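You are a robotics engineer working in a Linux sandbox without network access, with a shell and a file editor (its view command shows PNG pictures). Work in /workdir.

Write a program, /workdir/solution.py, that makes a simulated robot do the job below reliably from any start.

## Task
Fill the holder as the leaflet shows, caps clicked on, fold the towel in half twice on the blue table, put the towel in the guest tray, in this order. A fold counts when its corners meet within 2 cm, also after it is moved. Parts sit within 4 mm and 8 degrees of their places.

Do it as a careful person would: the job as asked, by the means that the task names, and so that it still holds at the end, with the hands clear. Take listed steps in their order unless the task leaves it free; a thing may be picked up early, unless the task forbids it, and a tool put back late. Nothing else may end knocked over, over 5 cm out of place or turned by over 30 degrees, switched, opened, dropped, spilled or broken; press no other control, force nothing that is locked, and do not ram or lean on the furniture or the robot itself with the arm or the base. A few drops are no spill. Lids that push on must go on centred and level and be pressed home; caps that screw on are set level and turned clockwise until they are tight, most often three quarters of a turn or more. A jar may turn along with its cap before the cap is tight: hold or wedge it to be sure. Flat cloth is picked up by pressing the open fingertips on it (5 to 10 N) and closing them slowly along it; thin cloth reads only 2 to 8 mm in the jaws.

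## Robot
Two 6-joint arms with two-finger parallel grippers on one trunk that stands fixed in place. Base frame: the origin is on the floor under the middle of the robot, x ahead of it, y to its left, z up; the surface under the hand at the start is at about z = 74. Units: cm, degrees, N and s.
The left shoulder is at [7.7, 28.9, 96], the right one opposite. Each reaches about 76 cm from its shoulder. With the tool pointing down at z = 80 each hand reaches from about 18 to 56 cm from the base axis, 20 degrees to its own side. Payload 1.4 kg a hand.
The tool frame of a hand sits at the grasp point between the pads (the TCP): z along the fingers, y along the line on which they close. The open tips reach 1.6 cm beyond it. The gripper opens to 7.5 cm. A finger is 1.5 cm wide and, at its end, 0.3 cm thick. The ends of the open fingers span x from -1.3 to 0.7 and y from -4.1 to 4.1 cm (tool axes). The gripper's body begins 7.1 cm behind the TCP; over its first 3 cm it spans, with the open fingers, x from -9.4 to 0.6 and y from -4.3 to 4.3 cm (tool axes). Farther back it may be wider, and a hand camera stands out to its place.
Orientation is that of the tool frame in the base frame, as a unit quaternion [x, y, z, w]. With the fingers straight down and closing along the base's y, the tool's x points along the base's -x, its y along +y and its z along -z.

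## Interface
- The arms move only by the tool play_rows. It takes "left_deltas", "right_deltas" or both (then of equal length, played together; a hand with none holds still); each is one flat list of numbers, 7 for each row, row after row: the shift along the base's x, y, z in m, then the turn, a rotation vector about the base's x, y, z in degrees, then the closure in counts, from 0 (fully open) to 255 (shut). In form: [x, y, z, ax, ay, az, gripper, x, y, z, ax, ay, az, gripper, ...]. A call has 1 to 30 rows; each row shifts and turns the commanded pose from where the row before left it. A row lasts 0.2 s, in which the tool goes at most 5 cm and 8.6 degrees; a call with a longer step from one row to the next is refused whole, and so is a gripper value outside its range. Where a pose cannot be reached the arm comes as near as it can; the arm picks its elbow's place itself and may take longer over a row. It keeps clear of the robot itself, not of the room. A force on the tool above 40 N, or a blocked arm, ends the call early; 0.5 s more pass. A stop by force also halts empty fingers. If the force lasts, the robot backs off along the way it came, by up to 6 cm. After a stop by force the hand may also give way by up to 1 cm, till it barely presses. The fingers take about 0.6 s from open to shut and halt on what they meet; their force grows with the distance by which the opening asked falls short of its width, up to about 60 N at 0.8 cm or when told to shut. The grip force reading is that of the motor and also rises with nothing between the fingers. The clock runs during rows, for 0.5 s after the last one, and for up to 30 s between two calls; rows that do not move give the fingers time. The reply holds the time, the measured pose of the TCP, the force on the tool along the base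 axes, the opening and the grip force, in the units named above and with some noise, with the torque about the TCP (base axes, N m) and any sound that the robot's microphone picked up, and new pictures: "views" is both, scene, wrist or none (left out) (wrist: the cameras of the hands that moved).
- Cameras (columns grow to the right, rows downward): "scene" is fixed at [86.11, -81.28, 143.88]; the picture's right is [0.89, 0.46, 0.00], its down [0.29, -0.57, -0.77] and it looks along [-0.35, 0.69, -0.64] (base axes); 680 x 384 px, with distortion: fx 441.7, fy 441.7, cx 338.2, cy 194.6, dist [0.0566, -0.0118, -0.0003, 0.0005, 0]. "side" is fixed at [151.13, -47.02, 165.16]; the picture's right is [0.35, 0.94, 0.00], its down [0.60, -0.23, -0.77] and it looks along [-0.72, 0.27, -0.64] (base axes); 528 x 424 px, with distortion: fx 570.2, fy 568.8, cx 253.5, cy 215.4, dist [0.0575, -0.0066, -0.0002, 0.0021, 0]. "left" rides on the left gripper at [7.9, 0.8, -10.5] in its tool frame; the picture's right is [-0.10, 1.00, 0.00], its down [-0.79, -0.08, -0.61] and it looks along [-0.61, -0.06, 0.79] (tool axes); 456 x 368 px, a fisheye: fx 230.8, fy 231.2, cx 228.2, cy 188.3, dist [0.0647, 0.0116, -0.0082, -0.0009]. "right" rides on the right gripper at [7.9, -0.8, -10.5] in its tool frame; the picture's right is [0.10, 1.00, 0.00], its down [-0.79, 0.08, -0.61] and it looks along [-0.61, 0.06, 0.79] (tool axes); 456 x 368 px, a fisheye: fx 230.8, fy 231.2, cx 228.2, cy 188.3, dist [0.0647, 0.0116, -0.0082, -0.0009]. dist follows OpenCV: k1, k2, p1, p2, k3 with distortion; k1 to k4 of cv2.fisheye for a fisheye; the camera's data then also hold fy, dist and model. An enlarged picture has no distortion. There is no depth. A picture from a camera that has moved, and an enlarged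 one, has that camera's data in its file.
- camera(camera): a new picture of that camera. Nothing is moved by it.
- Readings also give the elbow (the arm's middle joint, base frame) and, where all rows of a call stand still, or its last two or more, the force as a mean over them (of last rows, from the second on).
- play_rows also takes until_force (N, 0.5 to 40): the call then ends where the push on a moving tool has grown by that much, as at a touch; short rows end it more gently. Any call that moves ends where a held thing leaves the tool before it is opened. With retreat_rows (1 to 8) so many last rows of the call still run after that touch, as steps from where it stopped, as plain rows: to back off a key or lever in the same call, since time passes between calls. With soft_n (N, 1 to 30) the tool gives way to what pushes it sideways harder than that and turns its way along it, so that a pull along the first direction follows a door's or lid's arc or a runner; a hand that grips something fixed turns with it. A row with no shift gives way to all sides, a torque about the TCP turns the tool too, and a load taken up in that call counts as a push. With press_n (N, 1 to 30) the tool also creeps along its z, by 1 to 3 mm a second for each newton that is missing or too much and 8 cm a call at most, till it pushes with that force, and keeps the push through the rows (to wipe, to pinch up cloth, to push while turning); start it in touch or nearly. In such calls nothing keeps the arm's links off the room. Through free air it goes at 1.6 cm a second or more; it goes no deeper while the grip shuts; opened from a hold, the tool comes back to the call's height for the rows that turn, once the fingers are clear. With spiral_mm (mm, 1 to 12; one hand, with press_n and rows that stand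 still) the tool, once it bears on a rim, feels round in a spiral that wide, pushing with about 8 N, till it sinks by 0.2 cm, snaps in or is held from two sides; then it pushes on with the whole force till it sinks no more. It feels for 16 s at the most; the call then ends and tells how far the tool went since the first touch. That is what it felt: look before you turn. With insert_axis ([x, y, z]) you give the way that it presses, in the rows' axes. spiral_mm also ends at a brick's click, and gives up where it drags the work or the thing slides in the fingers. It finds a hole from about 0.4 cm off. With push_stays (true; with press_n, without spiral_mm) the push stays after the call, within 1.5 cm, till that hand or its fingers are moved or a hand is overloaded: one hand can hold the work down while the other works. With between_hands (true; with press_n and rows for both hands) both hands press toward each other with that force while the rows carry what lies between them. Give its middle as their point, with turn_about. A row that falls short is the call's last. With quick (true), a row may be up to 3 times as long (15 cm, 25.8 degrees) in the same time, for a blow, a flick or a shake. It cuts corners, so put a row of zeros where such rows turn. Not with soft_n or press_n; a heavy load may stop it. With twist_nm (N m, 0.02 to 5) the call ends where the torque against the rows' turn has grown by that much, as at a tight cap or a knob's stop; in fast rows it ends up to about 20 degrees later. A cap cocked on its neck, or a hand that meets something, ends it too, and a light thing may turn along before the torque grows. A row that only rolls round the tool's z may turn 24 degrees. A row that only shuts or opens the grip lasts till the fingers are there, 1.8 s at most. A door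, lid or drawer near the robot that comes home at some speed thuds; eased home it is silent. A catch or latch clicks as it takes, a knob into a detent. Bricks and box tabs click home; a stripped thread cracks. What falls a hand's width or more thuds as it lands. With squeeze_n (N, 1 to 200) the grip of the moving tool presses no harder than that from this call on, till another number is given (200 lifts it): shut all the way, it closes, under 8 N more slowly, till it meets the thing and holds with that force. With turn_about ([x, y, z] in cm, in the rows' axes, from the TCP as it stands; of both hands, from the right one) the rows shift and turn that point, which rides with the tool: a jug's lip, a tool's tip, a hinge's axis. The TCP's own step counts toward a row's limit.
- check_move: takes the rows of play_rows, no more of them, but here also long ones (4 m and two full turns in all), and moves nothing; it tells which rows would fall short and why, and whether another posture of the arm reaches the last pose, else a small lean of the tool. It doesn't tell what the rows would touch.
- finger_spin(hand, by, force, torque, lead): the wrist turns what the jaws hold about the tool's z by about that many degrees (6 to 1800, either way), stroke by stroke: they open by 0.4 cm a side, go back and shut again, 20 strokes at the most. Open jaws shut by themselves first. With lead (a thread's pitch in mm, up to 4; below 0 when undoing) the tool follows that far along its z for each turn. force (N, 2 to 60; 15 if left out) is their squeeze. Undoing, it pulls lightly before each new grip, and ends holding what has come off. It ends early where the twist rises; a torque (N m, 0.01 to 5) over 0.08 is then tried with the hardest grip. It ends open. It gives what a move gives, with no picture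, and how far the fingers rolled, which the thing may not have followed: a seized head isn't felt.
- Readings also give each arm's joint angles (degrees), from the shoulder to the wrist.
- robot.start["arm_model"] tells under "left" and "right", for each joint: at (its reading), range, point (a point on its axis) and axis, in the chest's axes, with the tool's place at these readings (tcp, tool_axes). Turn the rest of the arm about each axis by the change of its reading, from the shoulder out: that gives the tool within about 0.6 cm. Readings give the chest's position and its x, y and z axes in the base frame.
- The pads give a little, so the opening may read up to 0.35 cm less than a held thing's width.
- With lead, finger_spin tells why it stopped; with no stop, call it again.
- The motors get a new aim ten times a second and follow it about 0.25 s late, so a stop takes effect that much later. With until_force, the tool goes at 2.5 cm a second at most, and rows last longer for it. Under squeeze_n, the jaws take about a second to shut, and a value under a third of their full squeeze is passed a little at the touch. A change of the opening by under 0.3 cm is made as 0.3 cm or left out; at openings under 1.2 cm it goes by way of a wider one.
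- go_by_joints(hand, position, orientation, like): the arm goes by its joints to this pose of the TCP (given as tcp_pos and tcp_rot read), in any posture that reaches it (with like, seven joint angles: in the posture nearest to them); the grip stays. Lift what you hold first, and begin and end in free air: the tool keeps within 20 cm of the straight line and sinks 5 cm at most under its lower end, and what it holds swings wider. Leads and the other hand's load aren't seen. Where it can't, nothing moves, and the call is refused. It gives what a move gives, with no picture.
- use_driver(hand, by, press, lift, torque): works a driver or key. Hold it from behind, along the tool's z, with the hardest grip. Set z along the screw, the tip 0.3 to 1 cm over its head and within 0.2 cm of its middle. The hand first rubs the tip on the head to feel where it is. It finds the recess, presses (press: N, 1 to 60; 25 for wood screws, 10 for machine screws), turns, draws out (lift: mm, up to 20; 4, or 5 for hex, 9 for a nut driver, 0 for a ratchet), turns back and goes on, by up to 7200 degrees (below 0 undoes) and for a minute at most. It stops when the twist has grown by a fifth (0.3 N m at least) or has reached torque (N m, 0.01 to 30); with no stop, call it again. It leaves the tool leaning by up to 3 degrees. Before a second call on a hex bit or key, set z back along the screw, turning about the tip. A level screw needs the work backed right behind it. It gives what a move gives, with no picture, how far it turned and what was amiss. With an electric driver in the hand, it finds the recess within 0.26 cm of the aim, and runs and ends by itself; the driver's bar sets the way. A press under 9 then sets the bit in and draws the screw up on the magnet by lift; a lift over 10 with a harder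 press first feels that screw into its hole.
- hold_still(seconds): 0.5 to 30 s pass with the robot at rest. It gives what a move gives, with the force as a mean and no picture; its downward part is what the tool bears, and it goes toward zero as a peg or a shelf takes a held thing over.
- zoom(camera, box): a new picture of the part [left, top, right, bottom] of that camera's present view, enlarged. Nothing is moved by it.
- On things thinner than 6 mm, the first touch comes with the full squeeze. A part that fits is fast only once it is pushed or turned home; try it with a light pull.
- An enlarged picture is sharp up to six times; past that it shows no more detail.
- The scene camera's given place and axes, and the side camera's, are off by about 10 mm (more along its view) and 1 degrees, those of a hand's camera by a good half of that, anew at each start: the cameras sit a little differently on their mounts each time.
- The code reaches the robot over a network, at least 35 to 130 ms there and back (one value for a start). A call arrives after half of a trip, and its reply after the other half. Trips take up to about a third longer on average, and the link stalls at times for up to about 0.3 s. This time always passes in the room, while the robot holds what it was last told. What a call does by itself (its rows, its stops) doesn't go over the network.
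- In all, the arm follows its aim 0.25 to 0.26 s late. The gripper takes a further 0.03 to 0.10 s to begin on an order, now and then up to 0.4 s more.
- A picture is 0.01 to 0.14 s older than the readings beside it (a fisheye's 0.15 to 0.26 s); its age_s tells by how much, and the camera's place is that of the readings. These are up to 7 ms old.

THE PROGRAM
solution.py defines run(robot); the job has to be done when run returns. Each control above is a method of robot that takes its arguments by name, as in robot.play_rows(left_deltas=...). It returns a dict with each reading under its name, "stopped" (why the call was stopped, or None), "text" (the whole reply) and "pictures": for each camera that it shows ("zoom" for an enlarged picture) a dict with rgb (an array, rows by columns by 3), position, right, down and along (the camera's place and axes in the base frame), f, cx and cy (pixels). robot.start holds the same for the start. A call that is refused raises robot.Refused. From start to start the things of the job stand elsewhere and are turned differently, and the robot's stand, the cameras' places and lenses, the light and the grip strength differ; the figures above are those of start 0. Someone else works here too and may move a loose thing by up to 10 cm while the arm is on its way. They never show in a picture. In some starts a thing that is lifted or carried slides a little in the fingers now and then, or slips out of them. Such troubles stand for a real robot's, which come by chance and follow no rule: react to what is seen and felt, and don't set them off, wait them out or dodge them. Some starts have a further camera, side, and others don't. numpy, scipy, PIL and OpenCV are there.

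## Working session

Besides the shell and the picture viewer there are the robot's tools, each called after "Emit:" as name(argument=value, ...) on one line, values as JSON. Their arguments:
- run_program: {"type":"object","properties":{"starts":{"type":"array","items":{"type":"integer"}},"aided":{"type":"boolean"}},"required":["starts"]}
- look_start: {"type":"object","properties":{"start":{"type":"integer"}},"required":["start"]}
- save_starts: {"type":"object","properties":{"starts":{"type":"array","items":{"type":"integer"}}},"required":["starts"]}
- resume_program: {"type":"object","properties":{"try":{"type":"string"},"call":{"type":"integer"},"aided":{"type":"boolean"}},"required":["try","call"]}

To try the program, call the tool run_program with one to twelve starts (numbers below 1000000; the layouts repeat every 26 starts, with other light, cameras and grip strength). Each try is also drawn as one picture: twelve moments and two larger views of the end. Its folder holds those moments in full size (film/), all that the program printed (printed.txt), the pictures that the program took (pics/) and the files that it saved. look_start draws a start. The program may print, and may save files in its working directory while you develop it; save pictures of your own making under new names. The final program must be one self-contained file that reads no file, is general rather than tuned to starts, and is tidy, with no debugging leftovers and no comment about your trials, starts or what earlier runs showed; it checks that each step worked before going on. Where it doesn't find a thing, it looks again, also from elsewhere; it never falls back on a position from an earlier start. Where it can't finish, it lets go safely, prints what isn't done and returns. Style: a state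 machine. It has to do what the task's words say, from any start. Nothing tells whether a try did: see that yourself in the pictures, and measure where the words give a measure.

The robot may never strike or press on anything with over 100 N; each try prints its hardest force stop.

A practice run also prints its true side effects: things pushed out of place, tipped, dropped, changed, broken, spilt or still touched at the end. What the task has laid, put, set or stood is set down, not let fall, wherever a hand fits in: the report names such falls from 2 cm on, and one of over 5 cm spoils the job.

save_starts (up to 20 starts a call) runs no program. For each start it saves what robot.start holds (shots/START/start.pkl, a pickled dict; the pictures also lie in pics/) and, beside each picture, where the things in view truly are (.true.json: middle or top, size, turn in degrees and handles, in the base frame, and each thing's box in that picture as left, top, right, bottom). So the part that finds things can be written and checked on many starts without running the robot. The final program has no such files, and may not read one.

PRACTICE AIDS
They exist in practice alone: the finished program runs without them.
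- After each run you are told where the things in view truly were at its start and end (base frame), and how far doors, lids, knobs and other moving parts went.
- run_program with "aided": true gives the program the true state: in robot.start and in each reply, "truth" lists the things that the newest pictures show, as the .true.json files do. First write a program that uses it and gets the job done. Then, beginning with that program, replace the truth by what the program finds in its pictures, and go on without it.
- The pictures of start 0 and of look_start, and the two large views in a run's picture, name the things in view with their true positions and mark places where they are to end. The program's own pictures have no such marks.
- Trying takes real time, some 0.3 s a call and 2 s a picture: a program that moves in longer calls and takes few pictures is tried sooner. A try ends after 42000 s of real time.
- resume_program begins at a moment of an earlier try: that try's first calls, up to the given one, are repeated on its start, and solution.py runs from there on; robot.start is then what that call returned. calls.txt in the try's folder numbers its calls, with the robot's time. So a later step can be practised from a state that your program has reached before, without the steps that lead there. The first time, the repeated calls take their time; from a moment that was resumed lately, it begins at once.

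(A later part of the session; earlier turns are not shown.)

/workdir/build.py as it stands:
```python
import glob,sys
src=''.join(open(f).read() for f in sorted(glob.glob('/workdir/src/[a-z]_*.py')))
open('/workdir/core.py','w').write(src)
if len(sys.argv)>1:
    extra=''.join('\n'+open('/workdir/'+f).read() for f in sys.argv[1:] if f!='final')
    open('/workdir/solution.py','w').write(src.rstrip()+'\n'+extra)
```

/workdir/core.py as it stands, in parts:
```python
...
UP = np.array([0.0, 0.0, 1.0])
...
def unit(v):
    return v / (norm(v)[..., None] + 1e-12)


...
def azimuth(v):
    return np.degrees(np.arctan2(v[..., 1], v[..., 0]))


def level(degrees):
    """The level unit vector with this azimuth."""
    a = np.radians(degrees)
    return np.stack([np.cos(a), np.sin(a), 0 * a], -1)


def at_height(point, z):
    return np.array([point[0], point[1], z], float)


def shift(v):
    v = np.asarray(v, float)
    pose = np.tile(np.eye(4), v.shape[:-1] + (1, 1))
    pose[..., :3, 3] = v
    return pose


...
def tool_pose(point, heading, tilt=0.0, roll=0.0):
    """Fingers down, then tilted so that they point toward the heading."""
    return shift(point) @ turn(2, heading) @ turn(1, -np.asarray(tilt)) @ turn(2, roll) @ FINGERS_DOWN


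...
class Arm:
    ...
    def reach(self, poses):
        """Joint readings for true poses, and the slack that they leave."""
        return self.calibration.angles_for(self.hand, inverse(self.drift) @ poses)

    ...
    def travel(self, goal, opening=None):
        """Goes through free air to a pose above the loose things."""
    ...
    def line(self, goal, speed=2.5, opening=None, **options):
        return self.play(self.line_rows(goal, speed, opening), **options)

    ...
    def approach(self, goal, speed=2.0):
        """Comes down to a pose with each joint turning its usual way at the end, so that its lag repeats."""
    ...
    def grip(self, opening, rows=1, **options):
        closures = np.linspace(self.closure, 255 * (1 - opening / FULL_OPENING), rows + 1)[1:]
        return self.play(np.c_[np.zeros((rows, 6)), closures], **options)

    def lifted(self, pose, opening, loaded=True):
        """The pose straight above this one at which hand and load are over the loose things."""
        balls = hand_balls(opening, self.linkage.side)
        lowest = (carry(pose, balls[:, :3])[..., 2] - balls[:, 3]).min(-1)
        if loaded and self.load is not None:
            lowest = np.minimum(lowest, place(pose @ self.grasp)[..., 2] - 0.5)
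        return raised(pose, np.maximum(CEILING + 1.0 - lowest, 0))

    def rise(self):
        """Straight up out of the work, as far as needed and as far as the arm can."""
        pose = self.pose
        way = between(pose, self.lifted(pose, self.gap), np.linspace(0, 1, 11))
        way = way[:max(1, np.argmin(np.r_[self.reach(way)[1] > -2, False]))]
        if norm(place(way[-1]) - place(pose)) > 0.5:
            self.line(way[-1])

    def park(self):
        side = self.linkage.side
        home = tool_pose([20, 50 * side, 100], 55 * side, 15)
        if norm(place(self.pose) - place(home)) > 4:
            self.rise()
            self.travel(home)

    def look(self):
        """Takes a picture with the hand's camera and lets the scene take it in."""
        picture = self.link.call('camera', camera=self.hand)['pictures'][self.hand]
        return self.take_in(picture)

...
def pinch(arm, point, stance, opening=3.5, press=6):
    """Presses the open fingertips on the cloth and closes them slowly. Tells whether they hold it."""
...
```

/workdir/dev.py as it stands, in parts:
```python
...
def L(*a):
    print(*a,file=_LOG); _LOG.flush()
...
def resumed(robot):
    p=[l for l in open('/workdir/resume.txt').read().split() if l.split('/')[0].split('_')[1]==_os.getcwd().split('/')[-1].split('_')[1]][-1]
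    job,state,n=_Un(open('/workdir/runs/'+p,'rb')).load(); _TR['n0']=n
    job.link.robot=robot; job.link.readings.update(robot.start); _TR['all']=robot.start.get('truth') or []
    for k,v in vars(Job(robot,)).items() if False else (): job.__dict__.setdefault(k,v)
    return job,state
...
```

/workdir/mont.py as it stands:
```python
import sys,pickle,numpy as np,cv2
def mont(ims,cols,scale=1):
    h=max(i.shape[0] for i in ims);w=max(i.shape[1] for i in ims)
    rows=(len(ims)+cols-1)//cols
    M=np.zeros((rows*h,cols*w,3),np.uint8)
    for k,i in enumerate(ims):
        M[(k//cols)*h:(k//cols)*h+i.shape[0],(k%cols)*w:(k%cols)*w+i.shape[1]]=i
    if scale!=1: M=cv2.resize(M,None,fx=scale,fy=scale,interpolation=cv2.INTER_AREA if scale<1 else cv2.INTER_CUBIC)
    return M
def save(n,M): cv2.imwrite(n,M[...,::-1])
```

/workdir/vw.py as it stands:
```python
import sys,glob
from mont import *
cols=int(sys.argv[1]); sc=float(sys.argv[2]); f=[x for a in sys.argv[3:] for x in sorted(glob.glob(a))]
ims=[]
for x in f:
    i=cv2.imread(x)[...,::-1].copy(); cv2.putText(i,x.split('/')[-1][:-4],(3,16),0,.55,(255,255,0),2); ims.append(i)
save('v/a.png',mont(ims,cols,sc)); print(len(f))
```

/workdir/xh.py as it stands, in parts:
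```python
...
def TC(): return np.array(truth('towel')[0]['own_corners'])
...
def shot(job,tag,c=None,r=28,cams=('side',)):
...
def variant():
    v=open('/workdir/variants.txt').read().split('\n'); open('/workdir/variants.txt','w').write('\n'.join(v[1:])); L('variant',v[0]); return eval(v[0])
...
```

View /workdir/v/a.png

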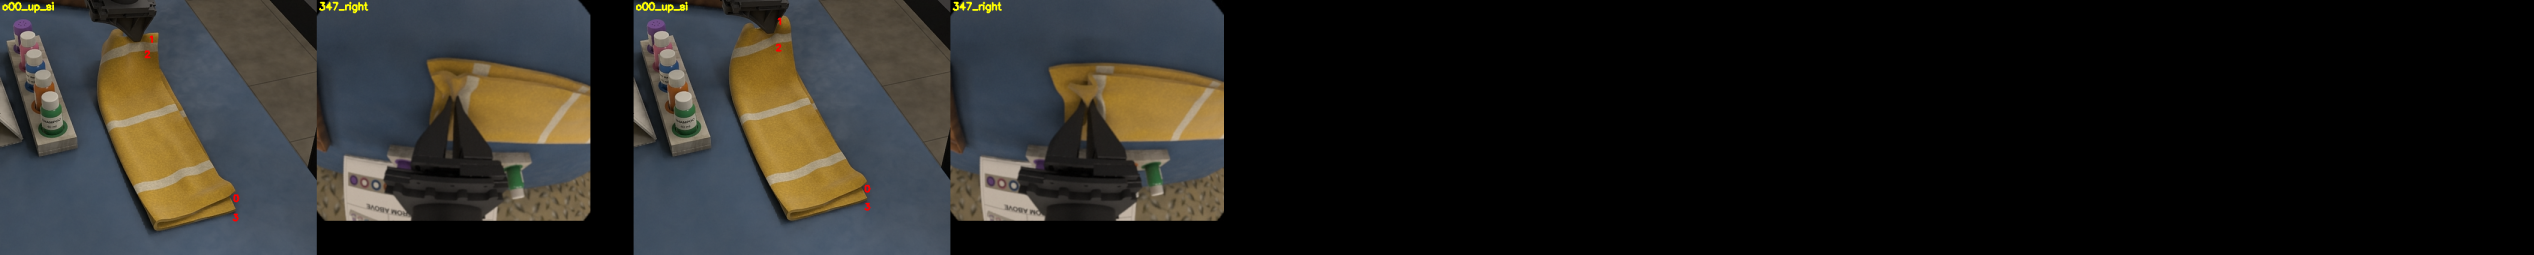

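```bash
cd /workdir && cat >> xh.py <<'E'
def scoop(arm,edge,way,lean,op,depth,press=0.15):
    """edge: point on the cloth's edge; way: azimuth of the slide; lower fingertip runs on the table"""
    best=None
    for s in (1,-1):
        R=tool_pose(np.zeros(3),way,lean,90*s); low=np.array([0,-np.sign(R[2,1])*(op/2+0.3),1.6])
        P=lambda p,R=R,low=low:shift(p)@R@shift(-low)
        sl=arm.reach(P(at_height(edge,74)))[1]
        if best is None or sl>best[0]: best=(sl,P,low,R)
    sl,P,low,R=best; L('slack',sl); d=level(way); e=at_height(edge,74)
    arm.travel(arm.lifted(P(e-2*d),op),op); arm.approach(P(e-2*d+1.0*UP)); arm.look()
    arm.line(P(e-1.5*d-press*UP),0.5); arm.line(P(e+depth*d-press*UP),0.6); arm.look()
    return P(e+depth*d),low
E
cat > x1.py <<'E'
def main(robot):
    job,state=resumed(robot); sc=job.scene; Lf,Rt=job.arms
    kind,inset,op,k=variant()
    c=TC(); e=unit((c[3]-c[2])*(1,1,0)); n=np.cross(e,UP); h=azimuth(n)
    if kind=='p':
        Lf.park(); arm=Rt; m=c[1]
        p=(c[1]+c[2])/2+inset*e+4*n
        L('held',pinch(arm,p,(h,10),op,k))
    else:
        Rt.park(); arm=Lf; m=c[0]; Lf.rise()
        P,low=scoop(arm,c[3]+3*n,azimuth(-e),k,op,inset); shot(job,'in',m,14)
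        arm.line(P@shift([0,low[1]*0.7,0]),0.3,opening=op/2); arm.grip(0,3,squeeze_n=200)
    arm.look(); arm.line(shift([0,0,5])@arm.pose); arm.look(); shot(job,'up',m,14)
E
printf '("p",4,6,12)\n("p",2.5,7,12)\n("s",3,4,60)\n' > variants.txt; python build.py dev.py xh.py x1.py
```

```text
(no output)
```

Emit:
resume_program(try="030_start29", call=340, aided=true)

```text
start 29: the program ran to its end; ended at 590 s after 11 calls; force stops 0; side effects: guest towel is still touched; picture: runs/033_start29/film.png
truly, at the start (base frame, cm): mini shampoo bottle middle [51.7, 18.0, 77.6], turned 176.0 degrees; mini hair oil bottle middle [76.4, 18.5, 77.6], turned 27.0 degrees; mini body wash bottle middle [32.2, 11.8, 77.6], turned 161.0 degrees; mini lotion bottle middle [62.8, 14.0, 77.6], turned -108.0 degrees; talc shaker middle [52.3, 7.5, 77.3], turned 70.0 degrees; bottle cap middle [45.7, 26.6, 74.8], turned -64.0 degrees; bottle cap middle [54.1, 23.5, 74.8], turned 90.0 degrees; bottle cap middle [52.6, 38.8, 74.8], turned -158.0 degrees; bottle cap middle [46.7, 10.9, 74.8], turned 67.0 degrees; towel middle [46.9, -14.5, 76.3], its own corners [[43.2, -5.2, 74.3], [43.0, -18.4, 74.3], [44.2, -27.9, 74.3], [49.9, -3.7, 74.3]], 26% lying open; blue table top [64.0, -7.0, 74.0], turned -90.0 degrees; tray top [48.1, -42.3, 74.5], turned -119.0 degrees; guest tray middle [48.1, -42.3, 75.4], turned -119.0 degrees; bottle holder middle [62.5, -7.0, 75.2], turned -90.0 degrees
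truly, at the end (base frame, cm): mini shampoo bottle middle [62.5, 4.3, 78.4], turned 166.0 degrees; mini hair oil bottle middle [62.4, -1.3, 78.4], turned 36.0 degrees; mini body wash bottle middle [62.6, -7.1, 78.4], turned 132.0 degrees; mini lotion bottle middle [62.6, -12.6, 78.4], turned -145.0 degrees; talc shaker middle [62.6, -18.2, 78.1], turned 58.0 degrees; bottle cap middle [62.6, -7.1, 81.9], turned -93.0 degrees; bottle cap middle [62.4, -1.3, 81.9], turned 69.0 degrees; bottle cap middle [62.5, 4.3, 81.9], turned 166.0 degrees; bottle cap middle [62.6, -12.6, 81.9], turned 39.0 degrees; towel middle [47.5, 5.3, 74.8], its own corners [[40.7, 23.0, 75.6], [42.5, -11.5, 75.0], [41.3, -10.5, 74.4], [41.6, 25.2, 74.5]], 48% lying open; blue table top [64.0, -7.0, 74.0], turned -90.0 degrees; tray top [48.1, -42.3, 74.5], turned -119.0 degrees; bottle holder middle [62.5, -7.0, 75.2], turned -90.0 degrees; leaflet middle [78.0, -17.2, 87.3], turned -87.0 degrees; guest tray middle [48.1, -42.3, 75.4], turned -119.0 degrees
```

Emit:
resume_program(try="030_start29", call=340, aided=true)

```text
start 29: the program ran to its end; ended at 586 s after 11 calls; force stops 0; side effects: guest towel is still touched; picture: runs/034_start29/film.png
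truly, at the start (base frame, cm): mini shampoo bottle middle [51.7, 18.0, 77.6], turned 176.0 degrees; mini hair oil bottle middle [76.4, 18.5, 77.6], turned 27.0 degrees; mini body wash bottle middle [32.2, 11.8, 77.6], turned 161.0 degrees; mini lotion bottle middle [62.8, 14.0, 77.6], turned -108.0 degrees; talc shaker middle [52.3, 7.5, 77.3], turned 70.0 degrees; bottle cap middle [45.7, 26.6, 74.8], turned -64.0 degrees; bottle cap middle [54.1, 23.5, 74.8], turned 90.0 degrees; bottle cap middle [52.6, 38.8, 74.8], turned -158.0 degrees; bottle cap middle [46.7, 10.9, 74.8], turned 67.0 degrees; towel middle [46.9, -14.5, 76.3], its own corners [[43.2, -5.2, 74.3], [43.0, -18.4, 74.3], [44.2, -27.9, 74.3], [49.9, -3.7, 74.3]], 26% lying open; blue table top [64.0, -7.0, 74.0], turned -90.0 degrees; tray top [48.1, -42.3, 74.5], turned -119.0 degrees; guest tray middle [48.1, -42.3, 75.4], turned -119.0 degrees; bottle holder middle [62.5, -7.0, 75.2], turned -90.0 degrees
truly, at the end (base frame, cm): mini shampoo bottle middle [62.5, 4.3, 78.4], turned 166.0 degrees; mini hair oil bottle middle [62.4, -1.3, 78.4], turned 36.0 degrees; mini body wash bottle middle [62.6, -7.1, 78.4], turned 132.0 degrees; mini lotion bottle middle [62.6, -12.6, 78.4], turned -145.0 degrees; talc shaker middle [62.6, -18.2, 78.1], turned 58.0 degrees; bottle cap middle [62.6, -7.1, 81.9], turned -93.0 degrees; bottle cap middle [62.4, -1.3, 81.9], turned 69.0 degrees; bottle cap middle [62.5, 4.3, 81.9], turned 166.0 degrees; bottle cap middle [62.6, -12.6, 81.9], turned 39.0 degrees; towel middle [47.0, 4.3, 74.8], its own corners [[40.4, 22.0, 75.6], [42.8, -12.3, 76.8], [43.0, -12.1, 75.2], [41.4, 24.2, 74.5]], 46% lying open; blue table top [64.0, -7.0, 74.0], turned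 -90.0 degrees; tray top [48.1, -42.3, 74.5], turned -119.0 degrees; bottle holder middle [62.5, -7.0, 75.2], turned -90.0 degrees; guest tray middle [48.1, -42.3, 75.4], turned -119.0 degrees; leaflet middle [78.0, -17.2, 87.3], turned -87.0 degrees
```

Emit:
resume_program(try="030_start29", call=340, aided=true)

```text
start 29: the program ran to its end; ended at 599 s after 15 calls; force stops 0; side effects: guest towel is still touched; picture: runs/035_start29/film.png
truly, at the start (base frame, cm): mini shampoo bottle middle [51.7, 18.0, 77.6], turned 176.0 degrees; mini hair oil bottle middle [76.4, 18.5, 77.6], turned 27.0 degrees; mini body wash bottle middle [32.2, 11.8, 77.6], turned 161.0 degrees; mini lotion bottle middle [62.8, 14.0, 77.6], turned -108.0 degrees; talc shaker middle [52.3, 7.5, 77.3], turned 70.0 degrees; bottle cap middle [45.7, 26.6, 74.8], turned -64.0 degrees; bottle cap middle [54.1, 23.5, 74.8], turned 90.0 degrees; bottle cap middle [52.6, 38.8, 74.8], turned -158.0 degrees; bottle cap middle [46.7, 10.9, 74.8], turned 67.0 degrees; towel middle [46.9, -14.5, 76.3], its own corners [[43.2, -5.2, 74.3], [43.0, -18.4, 74.3], [44.2, -27.9, 74.3], [49.9, -3.7, 74.3]], 26% lying open; blue table top [64.0, -7.0, 74.0], turned -90.0 degrees; tray top [48.1, -42.3, 74.5], turned -119.0 degrees; guest tray middle [48.1, -42.3, 75.4], turned -119.0 degrees; bottle holder middle [62.5, -7.0, 75.2], turned -90.0 degrees
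truly, at the end (base frame, cm): mini shampoo bottle middle [62.5, 4.3, 78.4], turned 166.0 degrees; mini hair oil bottle middle [62.4, -1.3, 78.4], turned 36.0 degrees; mini body wash bottle middle [62.6, -7.1, 78.4], turned 132.0 degrees; mini lotion bottle middle [62.6, -12.6, 78.4], turned -145.0 degrees; talc shaker middle [62.6, -18.2, 78.1], turned 58.0 degrees; bottle cap middle [62.6, -7.1, 81.9], turned -93.0 degrees; bottle cap middle [62.4, -1.3, 81.9], turned 69.0 degrees; bottle cap middle [62.5, 4.3, 81.9], turned 166.0 degrees; bottle cap middle [62.6, -12.6, 81.9], turned 39.0 degrees; towel middle [47.6, 6.6, 75.4], its own corners [[40.5, 23.3, 80.4], [42.2, -13.0, 75.0], [41.3, -12.8, 74.4], [43.0, 25.1, 78.0]], 49% lying open; blue table top [64.0, -7.0, 74.0], turned -90.0 degrees; tray top [48.1, -42.3, 74.5], turned -119.0 degrees; bottle holder middle [62.5, -7.0, 75.2], turned -90.0 degrees; guest tray middle [48.1, -42.3, 75.4], turned -119.0 degrees
```

```bash
cd /workdir && ./lg 033; ./lg 034; ./lg 035; python vw.py 6 0.7 'runs/033_start29/o*.png' 'runs/033_start29/my/*right.png' 'runs/034_start29/o*.png' 'runs/034_start29/my/*right.png' 'runs/035_start29/o*.png' 'runs/035_start29/my/*left.png'
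```

```text
variant ("p",4,6,12)
343 t578 pinch>line 4  r [45.55 -8.59 76.45] F[-2.4 -0.8  1.4] gap 6.0/0.0 
344 t579 pinch>grip 3 P12 r [45.58 -8.52 76.22] F[-1.1 -0.3  5.4] gap 6.0/0.0 
345 t588 pinch 8 P12 r [46.25 -8.04 76.04] F[-2.  -1.3 12.7] gap 0.81/26.7 
346 t588 pinch 2  r [46.25 -8.04 76.05] F[-2.  -0.6 13.7] gap 0.81/27.6 
held True
348 t590 line 3  r [45.41 -8.58 77.03] F[ 1.5  0.5 -0.3] gap 0.78/26.8 
  # up [[40.7, 23.0, 75.6], [42.5, -11.5, 75.0], [41.3, -10.5, 74.4], [41.6, 25.2, 74.5]] open 0.48 top 78.0 d [34.6, 1.7, 35.7, 2.6, 33.5, 36.7]
variant ("p",2.5,7,12)
343 t578 pinch>line 4  r [ 45.52 -10.01  76.31] F[-1.9 -0.9  1.5] gap 6.99/0.0 
344 t579 pinch>grip 3 P12 r [ 45.62 -10.02  76.11] F[-1.2 -1.3  6.3] gap 6.99/0.0 
345 t583 pinch 8 P12 r [46.45 -8.49 75.99] F[-1.   0.3 12.2] gap 0.69/49.8 
346 t584 pinch 2  r [46.45 -8.49 75.99] F[-0.7  0.8 13.4] gap 0.69/50.5 
held True
348 t585 line 3  r [45.14 -9.68 76.91] F[-1.1 -0.8  0.5] gap 0.69/49.8 
  # up [[40.4, 22.0, 75.6], [42.8, -12.3, 76.8], [43.0, -12.1, 75.2], [41.4, 24.2, 74.5]] open 0.46 top 78.2 d [34.4, 1.6, 36.3, 2.7, 34.2, 36.6]
variant ("s",3,4,60)
slack 19.00576483135586
345 t586 scoop>line 5  l [44.88 29.09 77.22] F[-0.1  0.7  1.3] gap 3.99/0.1 
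346 t589 scoop>line 11  l [45.2  24.88 77.35] F[1.6 2.7 1.1] gap 3.99/0.0 
  # in [[40.7, 23.7, 76.1], [42.1, -13.1, 75.0], [41.2, -12.9, 74.4], [42.5, 25.6, 74.3]] open 0.51 top 76.4 d [36.8, 1.1, 38.5, 3.2, 36.6, 38.7]
350 t591 line 7  l [44.74 24.96 76.39] F[-1.6 -0.2  1.8] gap 1.98/0.1 
351 t598 grip 3 {'squeeze_n': 200} l [44.67 25.   76.01] F[0.  0.  0.2] gap 0.66/16.3 
353 t599 line 3  l [44.81 24.93 80.54] F[ 0.6 -0.1 -0.3] gap 0.66/15.9 
  # up [[40.5, 23.3, 80.4], [42.2, -13.0, 75.0], [41.3, -12.8, 74.4], [43.0, 25.1, 78.0]] open 0.49 top 80.4 d [36.7, 1.1, 38.1, 3.9, 36.6, 38.2]
12
```

View /workdir/v/a.png

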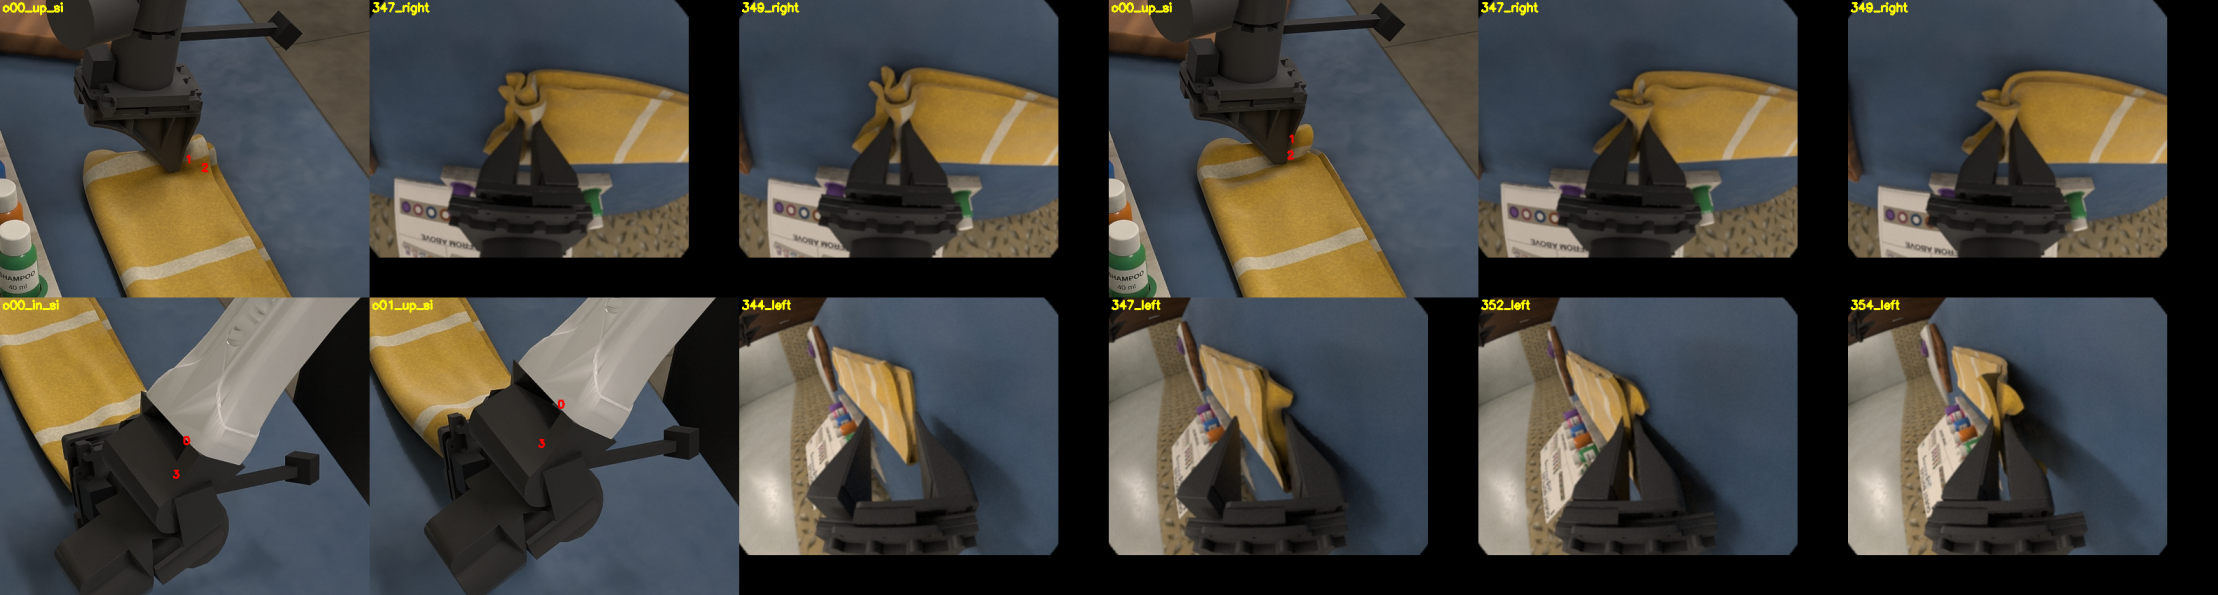

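```bash
cd /workdir && ls && wc -l src/*.py
```

```text
__pycache__
base.py
build.py
cal1.py
cal2.py
cal_obs.pkl
colstat.py
core.py
dev.py
e1.py
ed.py
f1.py
f2.py
hdr.py
lay.py
lg
map.py
mont.py
p1.py
p2.py
p3.py
p4.py
p5.py
p6.py
pics
resume.txt
rp.py
runs
s1.py
s10.py
s11.py
s12.py
s13.py
s14.py
s15.py
s16.py
s17.py
s18.py
s19.py
s2.py
s20.py
s21.py
s22.py
s23.py
s24.py
s3.py
s4.py
s5.py
s6.py
s7.py
s8.py
s9.py
see.py
shots
solution.py
src
src_016
start0
t1.py
t2.py
tb.py
tb2.py
tb3.py
tw.py
v
variants.txt
vw.py
x1.py
xh.py
  196 src/a_geometry.py
  418 src/b_vision.py
  171 src/c_calibration.py
  436 src/d_scene.py
  295 src/e_arm.py
  315 src/f_holder.py
   89 src/g_towel.py
  124 src/h_job.py
 2044 total
```

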